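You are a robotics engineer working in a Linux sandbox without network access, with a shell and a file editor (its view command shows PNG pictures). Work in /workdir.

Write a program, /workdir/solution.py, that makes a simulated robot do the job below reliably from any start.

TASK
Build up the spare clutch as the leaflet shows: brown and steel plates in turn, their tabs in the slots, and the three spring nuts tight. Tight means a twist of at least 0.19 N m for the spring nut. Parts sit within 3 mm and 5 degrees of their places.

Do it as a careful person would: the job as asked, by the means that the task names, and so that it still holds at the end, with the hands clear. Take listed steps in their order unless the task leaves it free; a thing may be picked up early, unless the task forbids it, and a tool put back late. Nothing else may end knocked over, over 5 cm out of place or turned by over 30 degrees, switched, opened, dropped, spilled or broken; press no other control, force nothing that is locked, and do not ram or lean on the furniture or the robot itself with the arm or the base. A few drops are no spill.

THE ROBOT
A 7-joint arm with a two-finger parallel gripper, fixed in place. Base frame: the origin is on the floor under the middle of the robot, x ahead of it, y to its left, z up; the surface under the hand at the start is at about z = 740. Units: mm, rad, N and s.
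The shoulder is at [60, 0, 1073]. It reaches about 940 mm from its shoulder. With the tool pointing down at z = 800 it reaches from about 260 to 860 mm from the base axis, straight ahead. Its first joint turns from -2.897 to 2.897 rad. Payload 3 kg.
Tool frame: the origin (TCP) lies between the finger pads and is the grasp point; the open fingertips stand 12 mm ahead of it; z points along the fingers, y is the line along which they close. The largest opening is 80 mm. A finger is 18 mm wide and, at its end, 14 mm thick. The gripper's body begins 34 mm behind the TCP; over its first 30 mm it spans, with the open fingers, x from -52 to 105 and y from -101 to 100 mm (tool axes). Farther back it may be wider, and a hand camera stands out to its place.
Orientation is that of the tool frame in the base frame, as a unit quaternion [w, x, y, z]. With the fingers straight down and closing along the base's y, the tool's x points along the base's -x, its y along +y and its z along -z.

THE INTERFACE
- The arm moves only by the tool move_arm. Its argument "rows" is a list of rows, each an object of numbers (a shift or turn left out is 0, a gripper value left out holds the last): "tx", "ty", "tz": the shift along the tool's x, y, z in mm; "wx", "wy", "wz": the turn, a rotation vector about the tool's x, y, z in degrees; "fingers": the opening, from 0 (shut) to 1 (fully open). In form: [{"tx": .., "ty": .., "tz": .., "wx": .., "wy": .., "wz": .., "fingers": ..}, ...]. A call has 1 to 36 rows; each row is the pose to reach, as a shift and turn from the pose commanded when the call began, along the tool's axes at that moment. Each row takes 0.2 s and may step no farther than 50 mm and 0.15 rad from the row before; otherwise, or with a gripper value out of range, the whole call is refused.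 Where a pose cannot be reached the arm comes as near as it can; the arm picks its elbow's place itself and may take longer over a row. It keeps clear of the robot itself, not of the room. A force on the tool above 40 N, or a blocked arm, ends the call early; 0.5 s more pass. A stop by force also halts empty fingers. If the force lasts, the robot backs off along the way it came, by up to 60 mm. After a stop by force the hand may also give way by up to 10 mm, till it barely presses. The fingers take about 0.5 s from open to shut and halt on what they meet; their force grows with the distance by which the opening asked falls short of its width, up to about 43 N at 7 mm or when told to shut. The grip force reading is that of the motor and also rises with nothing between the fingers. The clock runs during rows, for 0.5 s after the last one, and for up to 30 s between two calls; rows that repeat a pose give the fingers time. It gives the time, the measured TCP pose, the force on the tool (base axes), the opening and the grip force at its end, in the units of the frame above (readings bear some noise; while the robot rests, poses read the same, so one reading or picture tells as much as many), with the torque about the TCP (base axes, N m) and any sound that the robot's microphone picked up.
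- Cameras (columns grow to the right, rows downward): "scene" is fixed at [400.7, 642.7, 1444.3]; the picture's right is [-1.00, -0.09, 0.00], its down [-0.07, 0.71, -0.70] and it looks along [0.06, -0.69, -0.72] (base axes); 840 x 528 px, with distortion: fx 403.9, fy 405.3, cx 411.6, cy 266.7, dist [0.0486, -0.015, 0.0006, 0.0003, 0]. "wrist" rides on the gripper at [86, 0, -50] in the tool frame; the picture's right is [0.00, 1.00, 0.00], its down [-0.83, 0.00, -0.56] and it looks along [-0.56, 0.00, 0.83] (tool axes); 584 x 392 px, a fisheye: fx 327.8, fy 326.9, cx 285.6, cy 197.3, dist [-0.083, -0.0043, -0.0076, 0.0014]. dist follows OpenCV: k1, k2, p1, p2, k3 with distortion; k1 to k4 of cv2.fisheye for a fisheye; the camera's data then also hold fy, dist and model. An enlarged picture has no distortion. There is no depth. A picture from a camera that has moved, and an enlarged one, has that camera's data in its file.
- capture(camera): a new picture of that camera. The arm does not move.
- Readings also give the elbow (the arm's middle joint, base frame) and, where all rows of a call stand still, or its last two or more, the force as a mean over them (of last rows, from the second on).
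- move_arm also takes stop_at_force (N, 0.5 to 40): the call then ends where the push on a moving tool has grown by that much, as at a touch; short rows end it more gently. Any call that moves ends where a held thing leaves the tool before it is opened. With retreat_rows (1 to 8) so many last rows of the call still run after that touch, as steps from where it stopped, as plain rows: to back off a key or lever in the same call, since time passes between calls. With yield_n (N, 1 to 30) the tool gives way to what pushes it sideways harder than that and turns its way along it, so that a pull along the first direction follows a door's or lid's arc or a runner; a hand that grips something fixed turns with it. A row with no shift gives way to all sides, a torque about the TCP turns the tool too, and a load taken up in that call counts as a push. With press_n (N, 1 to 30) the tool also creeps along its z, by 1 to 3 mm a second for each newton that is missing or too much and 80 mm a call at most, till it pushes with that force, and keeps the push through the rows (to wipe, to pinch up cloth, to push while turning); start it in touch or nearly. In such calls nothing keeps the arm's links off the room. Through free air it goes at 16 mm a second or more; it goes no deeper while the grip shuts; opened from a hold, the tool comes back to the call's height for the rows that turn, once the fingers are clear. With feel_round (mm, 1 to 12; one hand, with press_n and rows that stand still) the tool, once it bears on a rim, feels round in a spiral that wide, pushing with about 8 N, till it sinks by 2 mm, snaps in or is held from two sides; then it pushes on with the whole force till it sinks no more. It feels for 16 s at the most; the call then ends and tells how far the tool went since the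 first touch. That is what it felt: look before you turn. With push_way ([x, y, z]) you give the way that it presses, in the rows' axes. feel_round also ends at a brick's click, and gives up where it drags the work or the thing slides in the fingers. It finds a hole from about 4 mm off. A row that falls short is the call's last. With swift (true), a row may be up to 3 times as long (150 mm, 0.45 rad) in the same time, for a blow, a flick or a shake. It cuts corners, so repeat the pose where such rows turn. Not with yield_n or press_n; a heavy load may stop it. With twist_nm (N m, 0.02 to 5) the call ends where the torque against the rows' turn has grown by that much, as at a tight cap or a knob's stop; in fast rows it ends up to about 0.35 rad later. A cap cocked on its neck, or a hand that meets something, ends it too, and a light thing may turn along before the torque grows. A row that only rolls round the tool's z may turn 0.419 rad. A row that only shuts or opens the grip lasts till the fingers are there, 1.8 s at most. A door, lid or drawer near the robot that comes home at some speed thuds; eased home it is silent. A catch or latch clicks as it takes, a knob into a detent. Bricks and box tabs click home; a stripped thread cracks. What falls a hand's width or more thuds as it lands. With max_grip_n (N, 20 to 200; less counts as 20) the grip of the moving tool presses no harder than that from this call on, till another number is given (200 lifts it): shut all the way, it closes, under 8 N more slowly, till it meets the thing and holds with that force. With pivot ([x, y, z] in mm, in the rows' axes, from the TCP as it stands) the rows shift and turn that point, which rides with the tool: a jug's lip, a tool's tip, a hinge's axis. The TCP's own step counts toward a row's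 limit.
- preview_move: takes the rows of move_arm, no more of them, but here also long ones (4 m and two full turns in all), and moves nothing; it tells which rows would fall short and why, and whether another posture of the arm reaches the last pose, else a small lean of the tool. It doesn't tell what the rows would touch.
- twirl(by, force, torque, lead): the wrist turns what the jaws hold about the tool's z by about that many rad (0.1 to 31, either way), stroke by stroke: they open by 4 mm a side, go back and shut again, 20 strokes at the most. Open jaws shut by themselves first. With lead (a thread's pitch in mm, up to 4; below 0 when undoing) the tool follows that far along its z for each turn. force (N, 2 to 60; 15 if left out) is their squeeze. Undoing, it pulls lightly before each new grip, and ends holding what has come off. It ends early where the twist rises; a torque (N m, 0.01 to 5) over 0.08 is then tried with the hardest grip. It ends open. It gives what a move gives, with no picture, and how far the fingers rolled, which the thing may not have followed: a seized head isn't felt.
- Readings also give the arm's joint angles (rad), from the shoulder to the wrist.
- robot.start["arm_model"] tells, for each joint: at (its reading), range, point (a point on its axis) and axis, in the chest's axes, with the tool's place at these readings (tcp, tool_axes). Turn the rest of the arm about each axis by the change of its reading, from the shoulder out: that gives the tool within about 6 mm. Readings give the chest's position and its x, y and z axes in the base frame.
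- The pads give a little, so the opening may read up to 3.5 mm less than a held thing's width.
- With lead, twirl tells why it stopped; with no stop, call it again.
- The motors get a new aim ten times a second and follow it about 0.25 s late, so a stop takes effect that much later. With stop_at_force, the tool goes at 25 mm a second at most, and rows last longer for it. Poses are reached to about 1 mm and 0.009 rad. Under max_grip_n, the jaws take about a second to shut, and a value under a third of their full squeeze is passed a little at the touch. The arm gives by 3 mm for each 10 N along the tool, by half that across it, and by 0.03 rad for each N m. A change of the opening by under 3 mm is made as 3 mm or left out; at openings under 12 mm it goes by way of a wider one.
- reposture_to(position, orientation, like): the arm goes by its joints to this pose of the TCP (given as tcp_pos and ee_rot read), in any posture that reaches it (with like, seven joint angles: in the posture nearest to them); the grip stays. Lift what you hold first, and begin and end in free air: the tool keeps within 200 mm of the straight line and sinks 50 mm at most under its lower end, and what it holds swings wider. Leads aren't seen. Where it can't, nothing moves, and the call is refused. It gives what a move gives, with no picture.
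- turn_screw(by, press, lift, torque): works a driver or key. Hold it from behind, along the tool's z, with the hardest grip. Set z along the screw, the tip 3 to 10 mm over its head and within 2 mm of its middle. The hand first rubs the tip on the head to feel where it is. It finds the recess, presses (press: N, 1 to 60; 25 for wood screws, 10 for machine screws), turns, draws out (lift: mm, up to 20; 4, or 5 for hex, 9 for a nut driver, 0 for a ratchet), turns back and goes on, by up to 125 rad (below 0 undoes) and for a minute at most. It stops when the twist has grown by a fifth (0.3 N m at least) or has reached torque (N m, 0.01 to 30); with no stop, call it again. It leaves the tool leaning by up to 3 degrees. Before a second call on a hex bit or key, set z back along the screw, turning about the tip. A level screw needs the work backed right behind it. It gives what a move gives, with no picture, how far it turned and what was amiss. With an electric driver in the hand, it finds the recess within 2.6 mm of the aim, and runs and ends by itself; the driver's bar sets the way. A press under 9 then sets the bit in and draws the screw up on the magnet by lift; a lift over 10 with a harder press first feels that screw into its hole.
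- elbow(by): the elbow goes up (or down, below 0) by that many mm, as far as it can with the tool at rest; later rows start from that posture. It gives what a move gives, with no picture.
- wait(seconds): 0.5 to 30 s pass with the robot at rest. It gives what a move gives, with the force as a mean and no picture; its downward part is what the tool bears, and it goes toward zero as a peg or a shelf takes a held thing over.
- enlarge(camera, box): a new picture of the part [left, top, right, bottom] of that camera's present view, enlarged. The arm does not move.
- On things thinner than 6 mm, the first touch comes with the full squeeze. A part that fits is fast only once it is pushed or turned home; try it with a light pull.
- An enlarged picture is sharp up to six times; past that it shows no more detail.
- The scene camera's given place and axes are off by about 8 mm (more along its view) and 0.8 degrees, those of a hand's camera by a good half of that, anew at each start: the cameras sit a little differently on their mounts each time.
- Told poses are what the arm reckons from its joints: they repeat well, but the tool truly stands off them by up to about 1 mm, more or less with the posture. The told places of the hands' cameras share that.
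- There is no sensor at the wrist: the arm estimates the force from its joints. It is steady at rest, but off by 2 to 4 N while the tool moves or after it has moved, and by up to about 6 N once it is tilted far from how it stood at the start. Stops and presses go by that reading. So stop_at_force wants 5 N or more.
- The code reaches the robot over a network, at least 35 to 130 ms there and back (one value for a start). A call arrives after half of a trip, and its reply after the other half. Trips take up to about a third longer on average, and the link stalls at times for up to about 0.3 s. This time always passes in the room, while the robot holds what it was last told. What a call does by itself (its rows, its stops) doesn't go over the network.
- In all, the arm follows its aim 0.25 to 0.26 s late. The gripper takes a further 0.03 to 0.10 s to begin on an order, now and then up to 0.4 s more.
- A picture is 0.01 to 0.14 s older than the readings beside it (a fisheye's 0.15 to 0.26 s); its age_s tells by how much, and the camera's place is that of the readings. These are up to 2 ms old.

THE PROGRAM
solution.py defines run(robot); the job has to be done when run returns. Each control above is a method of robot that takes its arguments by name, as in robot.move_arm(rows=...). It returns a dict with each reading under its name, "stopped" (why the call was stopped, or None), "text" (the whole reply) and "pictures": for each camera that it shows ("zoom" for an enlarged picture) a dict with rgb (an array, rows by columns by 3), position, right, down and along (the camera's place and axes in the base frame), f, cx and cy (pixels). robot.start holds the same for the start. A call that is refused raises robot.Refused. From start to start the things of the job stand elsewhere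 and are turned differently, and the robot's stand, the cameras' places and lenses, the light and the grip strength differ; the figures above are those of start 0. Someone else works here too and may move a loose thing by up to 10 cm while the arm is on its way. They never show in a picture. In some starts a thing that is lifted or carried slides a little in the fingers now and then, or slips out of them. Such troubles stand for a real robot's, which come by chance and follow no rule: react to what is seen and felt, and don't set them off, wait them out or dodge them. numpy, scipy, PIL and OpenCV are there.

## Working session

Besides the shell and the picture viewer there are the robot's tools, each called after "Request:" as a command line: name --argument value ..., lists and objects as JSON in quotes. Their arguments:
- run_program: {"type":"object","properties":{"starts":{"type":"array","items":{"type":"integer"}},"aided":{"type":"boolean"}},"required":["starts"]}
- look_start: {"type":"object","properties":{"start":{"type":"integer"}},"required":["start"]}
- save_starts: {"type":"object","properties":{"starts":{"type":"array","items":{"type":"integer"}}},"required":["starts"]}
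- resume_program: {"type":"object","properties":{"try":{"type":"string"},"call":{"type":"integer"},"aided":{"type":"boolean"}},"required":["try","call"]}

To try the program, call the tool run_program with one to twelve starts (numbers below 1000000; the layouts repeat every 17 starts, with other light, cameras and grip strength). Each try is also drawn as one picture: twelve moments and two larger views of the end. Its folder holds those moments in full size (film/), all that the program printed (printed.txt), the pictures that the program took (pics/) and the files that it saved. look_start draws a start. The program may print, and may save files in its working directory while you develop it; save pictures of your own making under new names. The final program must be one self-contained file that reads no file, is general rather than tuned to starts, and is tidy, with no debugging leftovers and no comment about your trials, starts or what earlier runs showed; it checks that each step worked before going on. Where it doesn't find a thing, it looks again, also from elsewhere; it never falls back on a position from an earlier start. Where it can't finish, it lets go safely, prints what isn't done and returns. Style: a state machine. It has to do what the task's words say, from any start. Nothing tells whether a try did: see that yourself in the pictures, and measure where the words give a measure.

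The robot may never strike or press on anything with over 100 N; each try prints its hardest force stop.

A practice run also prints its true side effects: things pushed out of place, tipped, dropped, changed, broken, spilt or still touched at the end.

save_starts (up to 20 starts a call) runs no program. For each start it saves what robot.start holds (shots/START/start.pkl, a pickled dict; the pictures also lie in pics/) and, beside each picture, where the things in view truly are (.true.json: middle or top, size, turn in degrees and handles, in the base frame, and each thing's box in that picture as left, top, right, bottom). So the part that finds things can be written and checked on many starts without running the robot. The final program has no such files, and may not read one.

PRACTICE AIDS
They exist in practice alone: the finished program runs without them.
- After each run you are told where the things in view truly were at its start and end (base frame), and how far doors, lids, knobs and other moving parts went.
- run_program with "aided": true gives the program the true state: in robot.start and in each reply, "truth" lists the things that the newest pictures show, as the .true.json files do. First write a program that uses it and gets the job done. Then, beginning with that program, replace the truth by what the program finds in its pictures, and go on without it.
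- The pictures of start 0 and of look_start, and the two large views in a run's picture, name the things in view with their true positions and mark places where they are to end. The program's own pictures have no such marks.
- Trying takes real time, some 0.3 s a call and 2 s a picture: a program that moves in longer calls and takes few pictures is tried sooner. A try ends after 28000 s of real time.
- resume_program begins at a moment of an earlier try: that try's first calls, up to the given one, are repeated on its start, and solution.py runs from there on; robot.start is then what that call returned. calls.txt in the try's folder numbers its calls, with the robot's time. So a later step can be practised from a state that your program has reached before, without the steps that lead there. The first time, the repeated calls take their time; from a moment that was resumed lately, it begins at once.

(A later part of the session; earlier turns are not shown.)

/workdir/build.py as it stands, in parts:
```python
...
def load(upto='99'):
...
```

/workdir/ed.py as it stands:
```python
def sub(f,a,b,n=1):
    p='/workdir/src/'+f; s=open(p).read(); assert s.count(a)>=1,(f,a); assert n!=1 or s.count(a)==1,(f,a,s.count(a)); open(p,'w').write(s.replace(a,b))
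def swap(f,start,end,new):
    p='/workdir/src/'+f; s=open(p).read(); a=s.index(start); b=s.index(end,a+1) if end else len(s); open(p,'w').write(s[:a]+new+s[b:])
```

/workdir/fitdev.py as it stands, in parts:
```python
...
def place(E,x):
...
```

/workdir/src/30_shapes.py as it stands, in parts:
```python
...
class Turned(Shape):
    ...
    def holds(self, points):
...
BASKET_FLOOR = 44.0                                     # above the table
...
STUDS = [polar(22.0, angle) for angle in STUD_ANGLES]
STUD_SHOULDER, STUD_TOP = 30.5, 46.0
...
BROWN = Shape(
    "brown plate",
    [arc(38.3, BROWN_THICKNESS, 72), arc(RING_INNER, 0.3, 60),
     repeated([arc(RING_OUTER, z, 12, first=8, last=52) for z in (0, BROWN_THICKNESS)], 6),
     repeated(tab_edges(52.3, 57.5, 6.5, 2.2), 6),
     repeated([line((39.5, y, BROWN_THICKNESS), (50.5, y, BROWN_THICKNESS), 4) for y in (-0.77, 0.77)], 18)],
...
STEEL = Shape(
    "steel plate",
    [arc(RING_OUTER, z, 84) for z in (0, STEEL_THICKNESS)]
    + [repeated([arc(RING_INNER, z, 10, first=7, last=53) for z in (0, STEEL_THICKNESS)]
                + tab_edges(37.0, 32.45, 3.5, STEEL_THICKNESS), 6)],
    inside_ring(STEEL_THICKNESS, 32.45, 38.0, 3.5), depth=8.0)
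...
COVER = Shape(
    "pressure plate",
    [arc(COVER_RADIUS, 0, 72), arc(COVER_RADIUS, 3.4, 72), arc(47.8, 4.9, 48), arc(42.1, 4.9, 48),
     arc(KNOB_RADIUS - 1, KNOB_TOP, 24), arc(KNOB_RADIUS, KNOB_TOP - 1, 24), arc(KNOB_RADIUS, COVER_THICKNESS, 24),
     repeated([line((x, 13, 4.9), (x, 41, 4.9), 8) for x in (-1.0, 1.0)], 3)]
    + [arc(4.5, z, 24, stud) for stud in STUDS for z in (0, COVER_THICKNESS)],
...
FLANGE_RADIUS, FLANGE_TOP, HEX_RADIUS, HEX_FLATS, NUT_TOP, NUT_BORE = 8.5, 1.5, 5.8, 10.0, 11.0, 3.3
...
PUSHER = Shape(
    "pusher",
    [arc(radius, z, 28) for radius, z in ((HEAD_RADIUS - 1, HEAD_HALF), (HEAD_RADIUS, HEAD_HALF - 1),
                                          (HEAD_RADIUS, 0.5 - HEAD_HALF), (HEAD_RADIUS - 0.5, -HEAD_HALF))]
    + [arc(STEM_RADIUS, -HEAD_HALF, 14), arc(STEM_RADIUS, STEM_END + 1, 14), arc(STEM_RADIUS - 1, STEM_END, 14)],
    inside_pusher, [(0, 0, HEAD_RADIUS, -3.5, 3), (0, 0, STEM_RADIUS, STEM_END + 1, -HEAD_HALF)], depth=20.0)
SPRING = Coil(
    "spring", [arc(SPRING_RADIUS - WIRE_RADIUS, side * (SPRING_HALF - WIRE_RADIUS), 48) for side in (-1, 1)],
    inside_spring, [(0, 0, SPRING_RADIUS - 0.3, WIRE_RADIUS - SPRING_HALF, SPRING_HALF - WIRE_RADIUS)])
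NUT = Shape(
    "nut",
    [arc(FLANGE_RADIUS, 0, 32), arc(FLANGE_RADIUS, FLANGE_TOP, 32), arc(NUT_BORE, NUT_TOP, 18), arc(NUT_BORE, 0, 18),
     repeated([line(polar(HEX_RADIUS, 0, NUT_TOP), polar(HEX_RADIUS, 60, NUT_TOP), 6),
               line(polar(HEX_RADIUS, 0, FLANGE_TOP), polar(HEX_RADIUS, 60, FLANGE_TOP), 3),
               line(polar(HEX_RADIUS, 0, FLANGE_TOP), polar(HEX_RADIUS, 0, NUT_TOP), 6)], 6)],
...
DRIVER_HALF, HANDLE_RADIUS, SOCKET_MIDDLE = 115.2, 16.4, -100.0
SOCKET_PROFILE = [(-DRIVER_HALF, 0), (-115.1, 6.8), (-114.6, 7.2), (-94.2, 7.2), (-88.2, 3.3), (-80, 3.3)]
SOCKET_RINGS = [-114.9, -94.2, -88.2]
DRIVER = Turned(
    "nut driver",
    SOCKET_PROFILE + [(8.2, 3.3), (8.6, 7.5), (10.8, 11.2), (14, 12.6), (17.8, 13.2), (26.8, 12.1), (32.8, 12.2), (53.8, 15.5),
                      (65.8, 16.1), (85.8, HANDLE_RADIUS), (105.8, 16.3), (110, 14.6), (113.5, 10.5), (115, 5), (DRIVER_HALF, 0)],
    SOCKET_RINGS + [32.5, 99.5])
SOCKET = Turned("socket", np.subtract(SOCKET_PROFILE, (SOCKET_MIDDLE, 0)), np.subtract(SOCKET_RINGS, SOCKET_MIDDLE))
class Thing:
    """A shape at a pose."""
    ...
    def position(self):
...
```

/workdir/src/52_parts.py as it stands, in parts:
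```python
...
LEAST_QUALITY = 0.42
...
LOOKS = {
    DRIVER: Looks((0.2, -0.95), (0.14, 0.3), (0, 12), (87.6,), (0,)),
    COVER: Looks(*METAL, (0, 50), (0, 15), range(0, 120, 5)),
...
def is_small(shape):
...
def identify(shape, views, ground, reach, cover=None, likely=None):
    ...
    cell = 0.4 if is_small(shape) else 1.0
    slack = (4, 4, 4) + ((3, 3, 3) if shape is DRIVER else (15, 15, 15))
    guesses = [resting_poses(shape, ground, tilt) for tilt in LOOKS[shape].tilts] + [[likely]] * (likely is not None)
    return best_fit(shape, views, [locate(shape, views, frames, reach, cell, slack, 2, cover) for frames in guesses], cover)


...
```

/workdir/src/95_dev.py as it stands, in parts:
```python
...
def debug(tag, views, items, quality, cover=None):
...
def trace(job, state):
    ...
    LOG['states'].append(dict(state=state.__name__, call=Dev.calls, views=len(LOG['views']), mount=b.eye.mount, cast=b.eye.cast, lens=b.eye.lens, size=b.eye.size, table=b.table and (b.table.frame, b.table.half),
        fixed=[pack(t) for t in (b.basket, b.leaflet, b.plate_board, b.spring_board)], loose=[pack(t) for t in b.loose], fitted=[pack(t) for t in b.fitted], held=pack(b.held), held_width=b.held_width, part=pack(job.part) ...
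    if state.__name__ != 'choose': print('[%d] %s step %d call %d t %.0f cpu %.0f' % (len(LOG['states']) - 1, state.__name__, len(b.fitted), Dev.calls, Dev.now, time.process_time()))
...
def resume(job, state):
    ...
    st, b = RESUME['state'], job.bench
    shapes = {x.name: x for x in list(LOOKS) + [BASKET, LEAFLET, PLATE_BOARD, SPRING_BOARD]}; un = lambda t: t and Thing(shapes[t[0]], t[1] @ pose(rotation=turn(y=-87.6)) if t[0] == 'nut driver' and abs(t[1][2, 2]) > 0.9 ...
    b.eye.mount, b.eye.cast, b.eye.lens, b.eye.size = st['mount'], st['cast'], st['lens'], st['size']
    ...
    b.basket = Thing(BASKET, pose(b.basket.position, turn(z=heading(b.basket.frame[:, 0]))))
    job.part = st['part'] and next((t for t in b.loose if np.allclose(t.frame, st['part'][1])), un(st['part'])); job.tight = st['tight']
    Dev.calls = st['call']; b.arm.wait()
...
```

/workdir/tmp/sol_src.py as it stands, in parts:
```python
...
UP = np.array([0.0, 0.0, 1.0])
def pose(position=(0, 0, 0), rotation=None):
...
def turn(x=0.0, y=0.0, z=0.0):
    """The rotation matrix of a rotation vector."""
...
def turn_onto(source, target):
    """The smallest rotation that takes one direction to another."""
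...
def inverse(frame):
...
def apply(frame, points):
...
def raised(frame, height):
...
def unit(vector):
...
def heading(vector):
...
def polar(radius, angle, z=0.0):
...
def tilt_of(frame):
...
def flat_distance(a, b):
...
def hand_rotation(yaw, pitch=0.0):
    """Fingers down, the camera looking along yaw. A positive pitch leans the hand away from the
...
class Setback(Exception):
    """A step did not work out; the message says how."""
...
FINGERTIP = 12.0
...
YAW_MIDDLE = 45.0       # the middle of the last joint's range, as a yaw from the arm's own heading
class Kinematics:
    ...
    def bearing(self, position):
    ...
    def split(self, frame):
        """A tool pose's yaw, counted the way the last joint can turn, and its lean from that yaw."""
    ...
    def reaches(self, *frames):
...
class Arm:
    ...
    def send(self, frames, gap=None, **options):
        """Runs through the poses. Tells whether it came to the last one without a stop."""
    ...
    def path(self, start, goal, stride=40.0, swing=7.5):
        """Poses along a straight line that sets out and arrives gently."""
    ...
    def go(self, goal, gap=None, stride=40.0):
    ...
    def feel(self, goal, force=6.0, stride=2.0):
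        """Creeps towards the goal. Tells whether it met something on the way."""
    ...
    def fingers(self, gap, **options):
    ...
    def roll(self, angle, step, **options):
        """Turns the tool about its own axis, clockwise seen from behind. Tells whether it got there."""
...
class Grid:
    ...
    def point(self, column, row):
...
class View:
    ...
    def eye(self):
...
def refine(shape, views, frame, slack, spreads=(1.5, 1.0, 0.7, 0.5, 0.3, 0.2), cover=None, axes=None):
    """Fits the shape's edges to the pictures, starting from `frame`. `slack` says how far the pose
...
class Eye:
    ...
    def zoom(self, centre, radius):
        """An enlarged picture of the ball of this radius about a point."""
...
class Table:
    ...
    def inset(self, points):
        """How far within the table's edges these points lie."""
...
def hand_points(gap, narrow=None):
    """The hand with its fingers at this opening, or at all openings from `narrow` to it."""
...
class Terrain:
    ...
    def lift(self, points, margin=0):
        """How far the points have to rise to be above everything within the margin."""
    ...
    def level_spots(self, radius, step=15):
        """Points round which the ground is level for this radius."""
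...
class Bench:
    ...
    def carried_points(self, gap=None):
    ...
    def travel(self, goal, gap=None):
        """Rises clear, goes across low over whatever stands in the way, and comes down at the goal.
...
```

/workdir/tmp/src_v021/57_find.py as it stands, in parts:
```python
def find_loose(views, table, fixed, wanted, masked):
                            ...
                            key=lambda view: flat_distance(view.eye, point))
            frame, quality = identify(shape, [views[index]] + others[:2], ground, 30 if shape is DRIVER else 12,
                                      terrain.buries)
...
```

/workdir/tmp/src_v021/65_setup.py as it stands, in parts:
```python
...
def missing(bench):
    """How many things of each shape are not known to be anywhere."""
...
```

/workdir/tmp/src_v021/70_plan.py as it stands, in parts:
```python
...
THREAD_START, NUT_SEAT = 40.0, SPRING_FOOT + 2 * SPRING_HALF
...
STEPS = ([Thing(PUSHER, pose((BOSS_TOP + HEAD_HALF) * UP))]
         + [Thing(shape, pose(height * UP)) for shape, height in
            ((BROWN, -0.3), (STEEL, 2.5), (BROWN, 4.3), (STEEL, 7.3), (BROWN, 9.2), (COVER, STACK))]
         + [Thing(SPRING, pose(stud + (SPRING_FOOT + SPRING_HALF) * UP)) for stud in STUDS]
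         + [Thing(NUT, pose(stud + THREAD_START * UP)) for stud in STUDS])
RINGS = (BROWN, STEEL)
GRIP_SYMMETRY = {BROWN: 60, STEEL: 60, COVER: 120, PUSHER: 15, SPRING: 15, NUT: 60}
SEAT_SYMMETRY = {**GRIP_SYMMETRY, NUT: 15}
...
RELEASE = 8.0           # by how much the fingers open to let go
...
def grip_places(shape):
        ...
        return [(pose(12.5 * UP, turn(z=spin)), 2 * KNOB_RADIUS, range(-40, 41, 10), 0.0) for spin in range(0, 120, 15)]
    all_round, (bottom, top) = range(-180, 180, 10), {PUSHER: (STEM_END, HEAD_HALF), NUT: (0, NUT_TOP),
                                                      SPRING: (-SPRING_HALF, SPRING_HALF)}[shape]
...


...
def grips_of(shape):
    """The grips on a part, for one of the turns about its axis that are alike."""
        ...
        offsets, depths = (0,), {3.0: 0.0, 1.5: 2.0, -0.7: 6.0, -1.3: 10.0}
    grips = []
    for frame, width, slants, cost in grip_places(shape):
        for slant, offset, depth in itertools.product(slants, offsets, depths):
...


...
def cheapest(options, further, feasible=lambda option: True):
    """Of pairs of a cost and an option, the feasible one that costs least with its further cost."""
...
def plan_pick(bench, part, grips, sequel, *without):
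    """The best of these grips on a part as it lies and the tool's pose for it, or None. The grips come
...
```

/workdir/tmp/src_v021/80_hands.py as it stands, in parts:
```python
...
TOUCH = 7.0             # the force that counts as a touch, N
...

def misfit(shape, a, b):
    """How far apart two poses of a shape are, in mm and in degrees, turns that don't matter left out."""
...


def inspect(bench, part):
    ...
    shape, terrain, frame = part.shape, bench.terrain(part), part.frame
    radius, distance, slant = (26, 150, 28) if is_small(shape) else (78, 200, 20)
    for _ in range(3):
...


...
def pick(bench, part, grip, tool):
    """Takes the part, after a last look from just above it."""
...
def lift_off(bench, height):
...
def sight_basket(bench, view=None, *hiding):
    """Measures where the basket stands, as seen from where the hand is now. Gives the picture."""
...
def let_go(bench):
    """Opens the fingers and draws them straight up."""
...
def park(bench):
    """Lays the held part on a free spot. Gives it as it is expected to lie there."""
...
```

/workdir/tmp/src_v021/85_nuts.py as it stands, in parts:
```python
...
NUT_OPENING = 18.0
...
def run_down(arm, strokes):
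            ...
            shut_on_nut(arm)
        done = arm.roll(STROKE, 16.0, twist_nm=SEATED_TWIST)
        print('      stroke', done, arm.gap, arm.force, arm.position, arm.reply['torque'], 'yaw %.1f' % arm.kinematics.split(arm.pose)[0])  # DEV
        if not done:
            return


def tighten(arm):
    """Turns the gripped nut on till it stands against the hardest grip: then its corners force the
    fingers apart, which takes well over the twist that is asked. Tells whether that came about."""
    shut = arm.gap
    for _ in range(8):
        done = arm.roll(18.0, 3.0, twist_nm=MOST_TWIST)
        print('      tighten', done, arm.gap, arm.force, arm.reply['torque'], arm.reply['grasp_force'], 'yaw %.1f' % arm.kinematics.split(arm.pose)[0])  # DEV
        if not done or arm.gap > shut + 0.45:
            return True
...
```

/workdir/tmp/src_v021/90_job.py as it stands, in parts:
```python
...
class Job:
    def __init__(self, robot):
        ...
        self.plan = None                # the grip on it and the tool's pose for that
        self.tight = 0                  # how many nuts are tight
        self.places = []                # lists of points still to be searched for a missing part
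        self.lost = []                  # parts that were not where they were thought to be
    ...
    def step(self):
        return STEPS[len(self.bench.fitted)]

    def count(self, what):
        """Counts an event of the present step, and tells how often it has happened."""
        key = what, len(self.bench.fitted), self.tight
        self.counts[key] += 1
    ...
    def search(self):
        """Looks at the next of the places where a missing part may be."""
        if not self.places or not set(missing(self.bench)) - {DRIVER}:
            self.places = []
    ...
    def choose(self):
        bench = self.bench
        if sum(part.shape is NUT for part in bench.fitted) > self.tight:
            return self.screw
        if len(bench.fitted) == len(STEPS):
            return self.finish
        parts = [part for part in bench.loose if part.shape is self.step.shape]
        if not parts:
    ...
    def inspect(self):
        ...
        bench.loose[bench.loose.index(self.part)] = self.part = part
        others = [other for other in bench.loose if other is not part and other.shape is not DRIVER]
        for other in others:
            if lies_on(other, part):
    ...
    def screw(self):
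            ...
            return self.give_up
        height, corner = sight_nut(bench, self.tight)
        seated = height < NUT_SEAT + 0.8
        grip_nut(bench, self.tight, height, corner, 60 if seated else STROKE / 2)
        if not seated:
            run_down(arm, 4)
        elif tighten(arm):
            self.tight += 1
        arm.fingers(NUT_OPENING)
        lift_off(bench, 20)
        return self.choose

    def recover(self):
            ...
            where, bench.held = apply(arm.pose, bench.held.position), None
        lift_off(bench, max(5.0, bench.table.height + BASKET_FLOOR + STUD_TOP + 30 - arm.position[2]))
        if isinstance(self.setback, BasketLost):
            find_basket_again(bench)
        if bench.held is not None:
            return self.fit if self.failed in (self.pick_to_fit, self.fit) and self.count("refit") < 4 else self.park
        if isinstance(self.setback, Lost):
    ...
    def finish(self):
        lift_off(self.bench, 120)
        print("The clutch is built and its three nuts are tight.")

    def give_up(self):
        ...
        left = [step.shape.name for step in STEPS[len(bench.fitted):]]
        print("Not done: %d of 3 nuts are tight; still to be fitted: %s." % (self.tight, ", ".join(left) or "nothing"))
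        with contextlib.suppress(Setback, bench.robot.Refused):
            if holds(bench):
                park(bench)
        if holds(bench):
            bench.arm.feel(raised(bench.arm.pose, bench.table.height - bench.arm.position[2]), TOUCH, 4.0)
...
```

View /workdir/tmp/m.png

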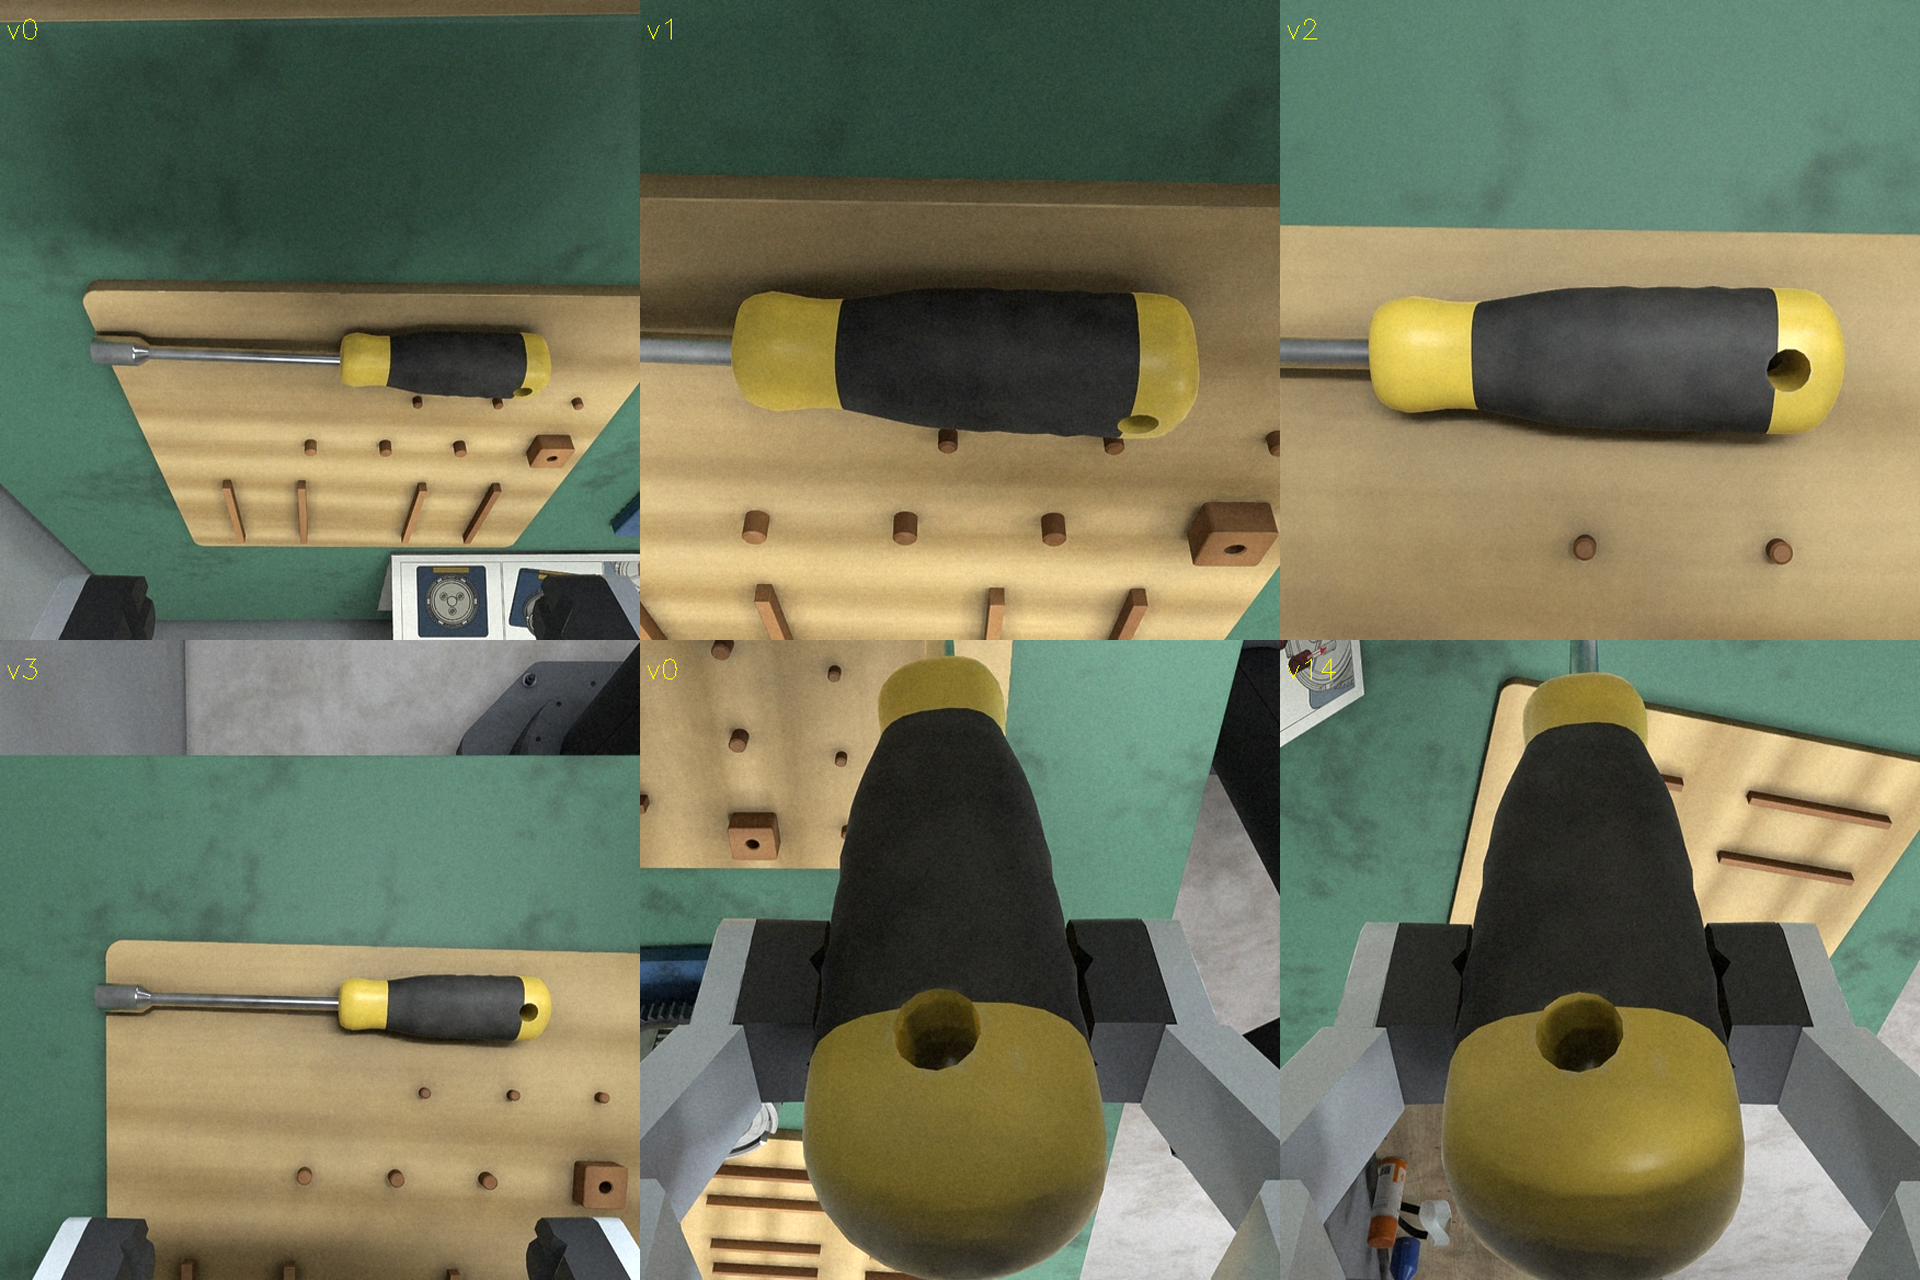

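```bash
cd /workdir; cp -r src tmp/src_v032; sed -n '/^def missing/,/^def find_basket_again/p' src/65_setup.py; cat > src/86_driver.py <<'EOF'
# ----------------------------------------------------------------------------------------------
# Tightening the nuts with the nut driver
# ----------------------------------------------------------------------------------------------

SOCKET_END = -DRIVER_HALF * UP
TIGHT_TWIST = 0.34      # N m: what is asked, with room for the noise of the reading
SOCKET_PRESS = 7.0


def socket_in_hand(bench):
    return apply(bench.held.frame, SOCKET_END)


def hang_driver(bench, end):
    """Notes that the driver runs from between the pads to this point of the tool's frame."""
    bench.held = Thing(DRIVER, pose(end, turn_onto(UP, end) @ turn(x=180)) @ pose(-SOCKET_END))


def upright_over(bench, point, yaw):
    """The tool's pose at which the driver stands upright with its socket at this point."""
    end = socket_in_hand(bench)
    rotation = hand_rotation(yaw) @ turn_onto(end, UP)
    return pose(point - rotation @ end, rotation)


def right_driver(bench):
    """The driver is taken aslant. This stands it on level ground and swings the hand up about the
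    pads, till the fingers point along it."""
    arm, options = bench.arm, []
    for spot, swing in itertools.product(bench.terrain().level_spots(30), range(-90, 151, 30)):
        reach = flat_distance(spot, arm.kinematics.shoulder)
        if 380 < reach < 650 and bench.table.inset(spot) > 140 and spot[2] < bench.table.height + 20:
            options.append((flat_distance(spot, arm.position) / 100 + abs(swing) / 90, (spot, bench.bearing(spot) + swing)))
    _, best = cheapest(options, lambda option: 0.0, lambda option: bench.reaches(raised(upright_over(bench, *option), 20)))
    if best is None:
        raise Setback("there is no spot on which to stand the nut driver")
    spot, yaw = best
    tool = upright_over(bench, spot, yaw)
    bench.travel(raised(tool, 15))
    if not arm.feel(raised(tool, -12), TOUCH) or not holds(bench):
        raise Setback("the nut driver did not come to stand")
    pressed = raised(arm.pose, -4)
    arm.run([pressed] * 3 + arm.path(pressed, pose(pressed[:3, 3], hand_rotation(yaw)), swing=3.0))
    hang_driver(bench, (arm.position[2] - spot[2]) * UP)
    lift_off(bench, 20)


def sight_socket(bench):
    """Measures where the socket hangs, across the camera's line of sight."""
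    if not holds(bench):
        raise Setback("the nut driver slipped out of the fingers")
    expected = bench.arm.pose @ bench.held.frame @ pose(SOCKET_MIDDLE * UP)
    view = bench.eye.zoom(expected[:3, 3], 40)
    frame = search(SOCKET, view, [expected], 25, 0.3)[0][1]
    frame, quality = refine(SOCKET, [view], frame, (1, 1, 0.05, 0.1, 0.1, 0.1), (0.7, 0.5, 0.3, 0.2))
    debug('socket', [view], [(SOCKET, frame)], quality)  # DEV
    if quality < LEAST_QUALITY:
        raise DriverAskew("the nut driver's socket is not to be made out")
    hang_driver(bench, apply(inverse(bench.arm.pose) @ frame, SOCKET_END - SOCKET_MIDDLE * UP))
    print('      socket', socket_in_hand(bench), 'gap', bench.arm.gap)  # DEV


def roll_driver(bench, angle, **options):
    """Turns the driver a little about its own axis, clockwise. Gives the twist that the arm then feels."""
    arm, hold = bench.arm, bench.held.frame
    arm.send([arm.pose @ hold @ pose(rotation=turn(z=-angle * share)) @ inverse(hold) for share in (0.5, 1, 1)], **options)
    if not holds(bench):
        raise Setback("the nut driver slipped out of the fingers")
    return arm.reply["torque"][2]


def set_socket(bench, index):
    """Brings the socket down on a nut and turns it till it sinks over the flats. Gives the twist that
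    the arm reads while the driver turns freely."""
    arm = bench.arm

    def top():
        return apply(stud_frame(bench, index), (NUT_SEAT + NUT_TOP) * UP)

    def over(height):
        return upright_over(bench, top() + height * UP, yaw)

    def depth():
        return top()[2] - apply(arm.pose, socket_in_hand(bench))[2]

    yaw = bench.bearing(top()) + YAW_MIDDLE + 100
    bench.travel(over(20))
    sight_socket(bench)
    sight_basket(bench)
    idle = np.mean([roll_driver(bench, 3.0) for _ in range(6)])
    yaw = arm.kinematics.split(arm.pose)[0]
    for _ in range(3):
        arm.go(over(10), stride=6.0)
        if not arm.feel(over(-14), TOUCH):
            raise DriverAskew("the socket missed the nut")
        print('      touch depth %.1f idle %.2f' % (depth(), idle), (apply(arm.pose, socket_in_hand(bench)) - top()).round(2))  # DEV
        if depth() > -0.9:
            break
        # An early touch: the driver has slid down in the fingers.
        hang_driver(bench, socket_in_hand(bench) - depth() * unit(socket_in_hand(bench)))
        sight_socket(bench)
    for step in range(18):
        sunk = depth() > 6.0
        roll_driver(bench, 0.0 if depth() > 3.0 else 5.0, press_n=SOCKET_PRESS)
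        if sunk:
            print('      sunk after', step, 'depth %.1f' % depth())  # DEV
            return idle
    raise Setback("the socket does not sink over the nut")


def drive(bench, idle):
    """Turns the nut on in small steps. Tells whether the twist rose enough."""
    twists = []
    for _ in range(25):
        twists.append(roll_driver(bench, 4.0) - idle)
        if len(twists) > 2 and np.mean(twists[-3:]) > TIGHT_TWIST:
            break
    print('      twists', np.round(twists, 2), 'gap', bench.arm.gap)  # DEV
    roll_driver(bench, -4.0)
    bench.arm.go(raised(bench.arm.pose, 25), stride=4.0)
    return np.mean(twists[-3:]) > TIGHT_TWIST


def lay_driver(bench, home):
    """Sets the socket down and lowers the handle round it, so that the driver lies as at `home`, but a
    little further back, where its socket does not overhang. Gives it as it is expected to lie."""
    arm, end, terrain = bench.arm, socket_in_hand(bench), bench.terrain()
    home = home @ pose(12 * UP)
    foot, along, lying = apply(home, SOCKET_END), heading(home[:, 2]), 90 - tilt_of(home)
    for swing, pitch in itertools.chain(itertools.product((0,), (46, 38, 30, 15, 0)), itertools.product((180,), (-30, -15, 0))):
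        rotation = hand_rotation(along + swing, pitch)
        x, _, z = turn(z=-along) @ rotation @ -end
        rise = heading((x, z))
        frames = [pose(foot + np.linalg.norm(end) * polar(math.cos(angle), along, math.sin(angle)), rotation)
                  for angle in np.radians(np.linspace(rise, lying + 0.3, 25))]
        if (lying - 3 < rise < 65 and terrain.lift(apply(frames[-1], hand_points(arm.gap + RELEASE))) < 4
                and bench.reaches(raised(frames[0], 20), frames[-1])):
            break
    else:
        raise Setback("there is no way to lay the nut driver down")
    bench.travel(raised(frames[0], 20))
    arm.send(arm.path(arm.pose, frames[0], 3.0) + frames, stop_at_force=2 * TOUCH)
    print('      laid', swing, pitch, 'short', (arm.position - frames[-1][:3, 3]).round(1), arm.force, arm.reply['stopped'] is not None)  # DEV
    if arm.position[2] > frames[-1][2, 3] + 15:
        raise Setback("the nut driver caught on its way down")
    driver = Thing(DRIVER, home)
    bench.loose.append(driver)
    let_go(bench)
    return driver


EOF
python3 - <<'EOF'
from ed import *
swap('30_shapes.py','SOCKET_PROFILE = ','DRIVER = Turned','''SOCKET_PROFILE = [(-DRIVER_HALF, 0), (-115.1, 7.0), (-114.6, 7.42), (-93.6, 7.42), (-87.4, 3.4), (-80, 3.4)]
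SOCKET_RINGS = [-114.9, -93.6, -87.4]
''')
sub('30_shapes.py','[(8.2, 3.3), ','[(8.2, 3.4), ')
sub('52_parts.py','(0, 12), (87.6,), (0,))','(0, 12), (87.6, 72, 100, 112), (0,))')
sub('52_parts.py','    slack = (4, 4, 4) + ((3, 3, 3) if shape is DRIVER else (15, 15, 15))\n','    slack = (4, 4, 4, 15, 15, 15)\n')
sub('57_find.py','30 if shape is DRIVER else 12','DRIVER_HALF if shape is DRIVER else 12')
sub('70_plan.py','GRIP_SYMMETRY = {BROWN: 60, STEEL: 60, COVER: 120, PUSHER: 15, SPRING: 15, NUT: 60}','GRIP_SYMMETRY = {BROWN: 60, STEEL: 60, COVER: 120, PUSHER: 15, SPRING: 15, NUT: 60, DRIVER: 4}')
sub('70_plan.py','''    all_round, (bottom''','''    if shape is DRIVER:
        return [(pose(height * UP), 2 * HANDLE_RADIUS, (slant, -slant), (slant - 40) / 4 + (92 - height) / 5)
                for height in (92, 80, 68) for slant in (41, 48, 57, 70, 90)]
    all_round, (bottom''')
sub('70_plan.py','''    grips = []
    for frame''','''    elif shape is DRIVER:
        offsets, depths = (0,), {FINGERTIP: 0.0, FINGERTIP - 3: 2.0}
    grips = []
    for frame''')
sub('80_hands.py','''def misfit(''','''class DriverAskew(Setback):
    """The nut driver does not hang in the fingers as it was thought to."""


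def misfit(''')
sub('80_hands.py','if is_small(shape) else (78, 200, 20)','if is_small(shape) else (135, 260, 15) if shape is DRIVER else (78, 200, 20)')
sub('85_nuts.py','''def tighten(arm):
    """Turns the gripped nut on till it stands against the hardest grip: then its corners force the
    fingers apart, which takes well over the twist that is asked. Tells whether that came about."""''','''def snug(arm):
    """Turns the gripped nut on till it stands against the hardest grip, so that its corners force the
    fingers apart. Tells whether that came about."""''')
sub('85_nuts.py',"""        print('      tighten', done, arm.gap, arm.force, arm.reply['torque'], arm.reply['grasp_force'], 'yaw %.1f' % arm.kinematics.split(arm.pose)[0])  # DEV\n""","")
sub('85_nuts.py',"""        print('      stroke', done, arm.gap, arm.force, arm.position, arm.reply['torque'], 'yaw %.1f' % arm.kinematics.split(arm.pose)[0])  # DEV\n""","")
sub('85_nuts.py','''        done = arm.roll(STROKE, 16.0, twist_nm=SEATED_TWIST)
        if not done:''','''        if not arm.roll(STROKE, 16.0, twist_nm=SEATED_TWIST):''')
sub('85_nuts.py','''        done = arm.roll(18.0, 3.0, twist_nm=MOST_TWIST)
        if not done or arm.gap''','''        if not arm.roll(18.0, 3.0, twist_nm=MOST_TWIST) or arm.gap''')
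# job
sub('90_job.py','''        self.tight = 0                  # how many nuts are tight
''','''        self.snug = self.tight = 0      # how many nuts are screwed down by hand, and how many tightened
        self.home = None                # the pose at which the nut driver lay before it was taken
''')
sub('90_job.py','''        return STEPS[len(self.bench.fitted)]
''','''        """The part that is to be fitted next, at its seat; after the last one, the nut driver."""
        return (STEPS + [Thing(DRIVER, self.home)])[len(self.bench.fitted)]
''')
sub('90_job.py','key = what, len(self.bench.fitted), self.tight','key = what, len(self.bench.fitted), self.snug, self.tight')
sub('90_job.py','if not self.places or not set(missing(self.bench)) - {DRIVER}:','if not self.places or not set(missing(self.bench)) - ({DRIVER} - {self.step.shape}):')
sub('90_job.py','''> self.tight:
            return self.screw
        if len(bench.fitted) == len(STEPS):
            return self.finish
''','''> self.snug:
            return self.screw
''')
sub('90_job.py','''        others = [other for other in bench.loose if other is not part and other.shape is not DRIVER]
''','''        return self.plan_driver if part.shape is DRIVER else self.plan_part

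    def plan_part(self):
        bench, part = self.bench, self.part
        others = [other for other in bench.loose if other is not part and other.shape is not DRIVER]
''')
sub('90_job.py','''sight_nut(bench, self.tight)''','''sight_nut(bench, self.snug)''')
sub('90_job.py','''grip_nut(bench, self.tight,''','''grip_nut(bench, self.snug,''')
sub('90_job.py','''        elif tighten(arm):
            self.tight += 1
        arm.fingers(NUT_OPENING)
        lift_off(bench, 20)
        return self.choose
''','''        elif snug(arm):
            self.snug += 1
        arm.fingers(NUT_OPENING)
        lift_off(bench, 20)
        return self.choose

    def plan_driver(self):
        if self.home is None:
            self.home = self.part.frame
        off, askew = misfit(DRIVER, self.home, self.part.frame)
        print('      driver off %.1f askew %.1f' % (off, askew))  # DEV
        if self.tight == len(STUDS) and off < 35 and askew < 20:
            return self.finish
        self.plan = plan_pick(self.bench, self.part, [(0.0, grip) for grip in grips_of(DRIVER)], lambda grip: 0.0)
        if self.plan is None:
            raise Setback("there is no way to take the nut driver")
        return self.pick_driver

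    def pick_driver(self):
        pick(self.bench, self.part, *self.plan)
        return self.right_driver if self.tight < len(STUDS) else self.lay_driver

    def right_driver(self):
        right_driver(self.bench)
        return self.tighten

    def tighten(self):
        if self.count("try") > MOST_TRIES:
            return self.give_up
        self.tight += int(drive(self.bench, set_socket(self.bench, self.tight)))
        return self.tighten if self.tight < len(STUDS) else self.lay_driver

    def lay_driver(self):
        self.part = lay_driver(self.bench, self.home)
        return self.inspect
''')
sub('90_job.py','''        if bench.held is not None:
            return self.fit if''','''        if bench.held is not None and bench.held.shape is DRIVER:
            return self.tighten if self.failed == self.tighten and not isinstance(self.setback, DriverAskew) else self.lay_driver
        if bench.held is not None:
            return self.fit if''')
sub('90_job.py','''        lift_off(bench, max(5.0, bench.table.height + BASKET_FLOOR + STUD_TOP + 30 - arm.position[2]))
''','''        lowest = apply(arm.pose, bench.carried_points())[:, 2].min()
        lift_off(bench, max(5.0, bench.table.height + BASKET_FLOOR + STUD_TOP + 18 - lowest))
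''')
sub('90_job.py','''        print("Not done: %d of 3 nuts are tight; still to be fitted: %s." % (self.tight, ", ".join(left) or "nothing"))
        with contextlib.suppress(Setback, bench.robot.Refused):
            if holds(bench):
                park(bench)
''','''        print("Not done: %d of 3 nuts are tight; still to be fitted: %s.%s" % (
            self.tight, ", ".join(left) or "nothing", "" if self.home is None else " The nut driver may be out of place."))
        with contextlib.suppress(Setback, bench.robot.Refused):
            if holds(bench) and bench.held.shape is DRIVER:
                lay_driver(bench, self.home)
            elif holds(bench):
                park(bench)
''')
sub('90_job.py','its three nuts are tight.")','its three nuts are tight; the nut driver is back in its place.")')
sub('95_dev.py','tight=job.tight,','tight=job.tight, snug=job.snug, home=job.home,')
sub('95_dev.py',"job.tight = st['tight']","job.snug, job.tight, job.home = (st['snug'], st['tight'], st['home']) if 'snug' in st else (st['tight'], 0, None)")
sub('95_dev.py',"and not st['held'] else t[1])","and 'snug' not in st else t[1])")
EOF
grep -n "masked" src/65_setup.py
```

```text
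def missing(bench):
    """How many things of each shape are not known to be anywhere."""
    known = bench.loose + bench.fitted + [bench.held] * (bench.held is not None)
    return collections.Counter([DRIVER] + [step.shape for step in STEPS]) - collections.Counter(t.shape for t in known)


def take_stock(bench, views, phantoms=()):
    """Adds to the loose things those missing ones that the pictures show, but for known phantoms."""
    masked = [bench.basket, bench.leaflet, *bench.loose, *phantoms]
    bench.loose += find_loose(views, bench.table, bench.things(), missing(bench), masked)
    print('   stock', [(t.shape.name, t.position.round().tolist(), round(tilt_of(t.frame))) for t in bench.loose])  # DEV


def find_basket_again(bench):
122:    masked = [bench.basket, bench.leaflet, *bench.loose, *phantoms]
123:    bench.loose += find_loose(views, bench.table, bench.things(), missing(bench), masked)
```

```bash
cd /workdir; python3 - <<'EOF'
from ed import *
sub('90_job.py','''        if self.home is None:
            self.home = self.part.frame
        off, askew = misfit(DRIVER, self.home, self.part.frame)
        print('      driver off %.1f askew %.1f' % (off, askew))  # DEV
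        if self.tight == len(STUDS) and off < 35 and askew < 20:
            return self.finish
''','''        if self.tight == len(STUDS):
            off, askew = misfit(DRIVER, self.home, self.part.frame)
            print('      driver off %.1f askew %.1f' % (off, askew))  # DEV
            if off < 35 and askew < 20:
                return self.finish
''')
sub('90_job.py','''        pick(self.bench, self.part, *self.plan)
        return self.right_driver''','''        pick(self.bench, self.part, *self.plan)
        if self.home is None:
            self.home = self.part.frame
        return self.right_driver''')
sub('65_setup.py','masked = [bench.basket, bench.leaflet, *bench.loose, *phantoms]','masked = [bench.leaflet, *bench.loose, *phantoms] + [bench.basket] * (len(bench.fitted) < len(STEPS))')
sub('65_setup.py',"[(t.shape.name, t.position.round().tolist(), round(tilt_of(t.frame))) for t in bench.loose])","' '.join('%s(%d,%d,%d/%d)' % (t.shape.name[:4], *t.position, tilt_of(t.frame)) for t in bench.loose))")
EOF
python3 mk.py 021_start27 107 choose
```

```text
resume 021_start27 call 587 finish
2561 lines
```

Request:
resume_program --try "021_start27" --call 587 --aided true

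```text
start 27: the program ran to its end; ended at 1468 s after 105 calls; force stops 0; side effects: none; picture: runs/033_start27/film.png
truly, at the start (base frame, mm): clutch basket middle [539.0, 326.0, 785.0], turned -44.0 degrees; brown friction plate middle [257.0, 386.0, 758.0], turned -53.0 degrees; steel clutch plate middle [170.0, 503.0, 758.0], turned -53.0 degrees; brown friction plate middle [287.0, 590.0, 758.0], turned -53.0 degrees; steel clutch plate middle [374.0, 473.0, 758.0], turned -53.0 degrees; brown friction plate middle [830.0, 78.0, 758.0], turned -46.0 degrees; clutch pusher middle [579.0, 95.0, 756.0], turned -59.0 degrees; pressure plate middle [708.0, 190.0, 767.0], turned -159.0 degrees; red clutch spring middle [746.0, 14.0, 758.0], turned -157.0 degrees; red clutch spring middle [790.0, 4.0, 758.0], turned 109.0 degrees; red clutch spring middle [561.0, 16.0, 749.0], turned 154.0 degrees; spring nut middle [622.0, 83.0, 754.0], turned -60.0 degrees; spring nut middle [634.0, 267.0, 745.0], turned 9.0 degrees; spring nut middle [550.0, 75.0, 754.0], turned -128.0 degrees; clutch plate board middle [272.0, 488.0, 748.0], turned -53.0 degrees
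truly, at the end (base frame, mm): clutch basket middle [537.0, 326.0, 785.0], turned -44.0 degrees; brown friction plate middle [537.0, 326.0, 795.0], turned 76.0 degrees; pressure plate middle [536.0, 326.0, 806.0], turned -165.0 degrees; red clutch spring middle [542.0, 304.0, 809.0], turned -20.0 degrees; red clutch spring middle [552.0, 341.0, 809.0], turned 123.0 degrees; red clutch spring middle [515.0, 331.0, 809.0], turned 111.0 degrees; spring nut middle [552.0, 342.0, 823.0], turned -54.0 degrees; spring nut middle [515.0, 331.0, 823.0], turned -97.0 degrees; spring nut middle [543.0, 305.0, 823.0], turned -85.0 degrees; yellow nut driver middle [656.0, -16.0, 764.0], turned -46.0 degrees; clutch spring board middle [724.0, 81.0, 750.0], turned -46.0 degrees
[1] inspect step 13 call 588 t 1275 cpu 1
    #0 inspect nut driver v1 q 0.61 [662.1 -26.1 760.3] tilt 87.9 yaw -45.0 err [-0.9 -0.1 -3.7] tilt 0 yaw -46.0
[2] plan_driver step 13 call 592 t 1286 cpu 6
[3] pick_driver step 13 call 592 t 1286 cpu 7
    #1 pregrasp nut driver v2 q 0.77 [662.  -25.8 760.5] tilt 88.4 yaw -44.5 err [-1.   0.2 -3.5] tilt 0 yaw -46.0
   grip nut driver gap 32.8 of 32.8 slant 41 tilt 47 short -0.2
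[4] right_driver step 13 call 598 t 1304 cpu 7
[5] tighten step 13 call 602 t 1320 cpu 7
    #2 socket socket v3 q 0.53 [535.7 339.3 864.6] tilt 0.4 yaw 0.7 
      socket [ 18.65  -6.48 208.21] gap 31.9
    #3 basket basket v4 q 0.82 [536.8 325.7 784. ] tilt 0.1 yaw 136.0 err [-0.2 -0.3  0. ] tilt 0 yaw -44.0
      touch depth 1.0 idle -0.12 [-0.06 -1.01 -0.99]
      sunk after 5 depth 10.4
      twists [0.24 0.33 0.17 0.16 0.23 0.33 0.4  0.42] gap 31.9
[6] tighten step 13 call 629 t 1360 cpu 7
    #4 socket socket v5 q 0.78 [542.9 304.1 864.6] tilt 0.2 yaw -2.9 
      socket [ 19.21  -6.52 208.16] gap 31.9
    #5 basket basket v6 q 0.81 [536.6 325.8 783.9] tilt 0.0 yaw 136.1 err [-0.4 -0.2 -0.1] tilt 0 yaw -44.0
      touch depth 1.7 idle -0.04 [-0.3  -0.05 -1.7 ]
      sunk after 1 depth 10.1
      twists [0.18 0.16 0.12 0.08 0.31 0.11 0.22 0.44 0.38] gap 31.6
[7] tighten step 13 call 653 t 1392 cpu 8
    #6 socket socket v7 q 0.76 [552.5 339.6 863.8] tilt 0.3 yaw -0.2 
      socket [ 20.13  -5.56 208.11] gap 31.6
    #7 basket basket v8 q 0.80 [537.3 325.5 784. ] tilt 0.0 yaw 136.1 err [ 0.3 -0.5 -0. ] tilt 0 yaw -44.0
      touch depth 1.4 idle -0.09 [-0.02  0.39 -1.44]
      sunk after 8 depth 10.1
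      twists [0.09 0.24 0.16 0.24 0.33 0.34 0.33 0.51] gap 31.6
[8] lay_driver step 13 call 683 t 1432 cpu 9
      laid 0 46 short [ 0.3 -0.3  0.7] [2.  1.6 1.5] False
[9] inspect step 13 call 687 t 1448 cpu 9
    #8 inspect nut driver v10 q 0.62 [655.2 -15.7 761.9] tilt 87.1 yaw -45.4 err [-0.8  0.3 -2.1] tilt 0 yaw -46.0
[10] plan_driver step 13 call 691 t 1461 cpu 14
      driver off 12.6 askew 0.8
[11] finish step 13 call 691 t 1461 cpu 14
The clutch is built and its three nuts are tight; the nut driver is back in its place.
```

```bash
cd /workdir; python3 - <<'EOF'
from ed import *
swap('86_driver.py','    for step in range(18):','    raise Setback("the socket does not sink','''    depths = [depth(), depth()]
    while len(depths) < 20:
        sinking = depths[-1] > min(depths[-2] + 1.0, 6.0)
        roll_driver(bench, 0.0 if sinking else 5.0, press_n=SOCKET_PRESS)
        depths.append(depth())
        if min(depths[-2:]) > 6.0:
            print('      sunk', np.round(depths[2:], 1))  # DEV
            return idle
''')
sub('86_driver.py','expected[:3, 3], 40)','expected[:3, 3], 50)')
sub('86_driver.py','[expected], 25, 0.3)','[expected], 42, 0.3)')
sub('86_driver.py','''    hang_driver(bench, (arm.position[2] - spot[2]) * UP)
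''','''    print('      righted', arm.force, spot, arm.position)  # DEV
    hang_driver(bench, (arm.position[2] - spot[2]) * UP)
''')
EOF
cat > tmp/x_strip.py <<'EOF'
_drive = drive
def drive(bench, idle):
    global TIGHT_TWIST
    drive.n = getattr(drive, 'n', 0) + 1
    TIGHT_TWIST = 0.95 if drive.n == 3 else 0.34
    _drive(bench, idle); return True
EOF
grep -n "finish" runs/021_start24/printed.txt; python3 mk.py 021_start24 $(grep -o "^\[[0-9]*\] finish" runs/021_start24/printed.txt | tr -dc 0-9) choose +tmp/x_strip.py; grep -n "move_arm" runs/033_start27/calls.txt | sed -n '/^60[0-2]/p' | cut -c1-300; python3 - <<'EOF'
import pickle
L=pickle.load(open('/workdir/runs/033_start27/log.pkl','rb'))
for n,kw,r in L['calls'][10:16]: print(n,len(kw.get('rows',[])),r.get('tcp_pos'),r.get('force'),r.get('torque'),r.get('finger_gap'),r.get('stopped'))
EOF
```

```text
363:[96] finish step 13 call 544 t 1197 cpu 97
resume 021_start24 call 544 finish
2571 lines
600:600 1313.6 s move_arm
601:601 1318.4 s move_arm
602:602 1320.2 s move_arm
move_arm 6 [596.3, 42.0, 795.6] [1.6, 1.5, -1.7] [-0.06, 0.24, -0.26] 32.8 None
move_arm 32 [653.3, 7.9, 973.1] [2.6, 0.9, -0.5] [-0.12, 0.28, 0.04] 32.8 None
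move_arm 16 [653.1, 7.0, 958.9] [2.5, 0.0, 1.2] [-0.03, 0.35, 0.01] 32.8 stopped in row 11: the force on the tool changed by as much as was asked; the commanded pose now lies on the row's line, as far along as the tool got
move_arm 21 [652.9, 6.9, 956.5] [2.0, 1.1, 3.6] [0.0, 0.12, -0.03] 31.9 None
move_arm 6 [652.7, 7.0, 974.3] [1.7, 1.4, -0.9] [-0.28, 0.24, -0.28] 31.9 None
move_arm 33 [516.7, 331.4, 1057.5] [1.0, 1.1, -1.9] [-0.05, 0.06, -0.25] 31.9 None
```

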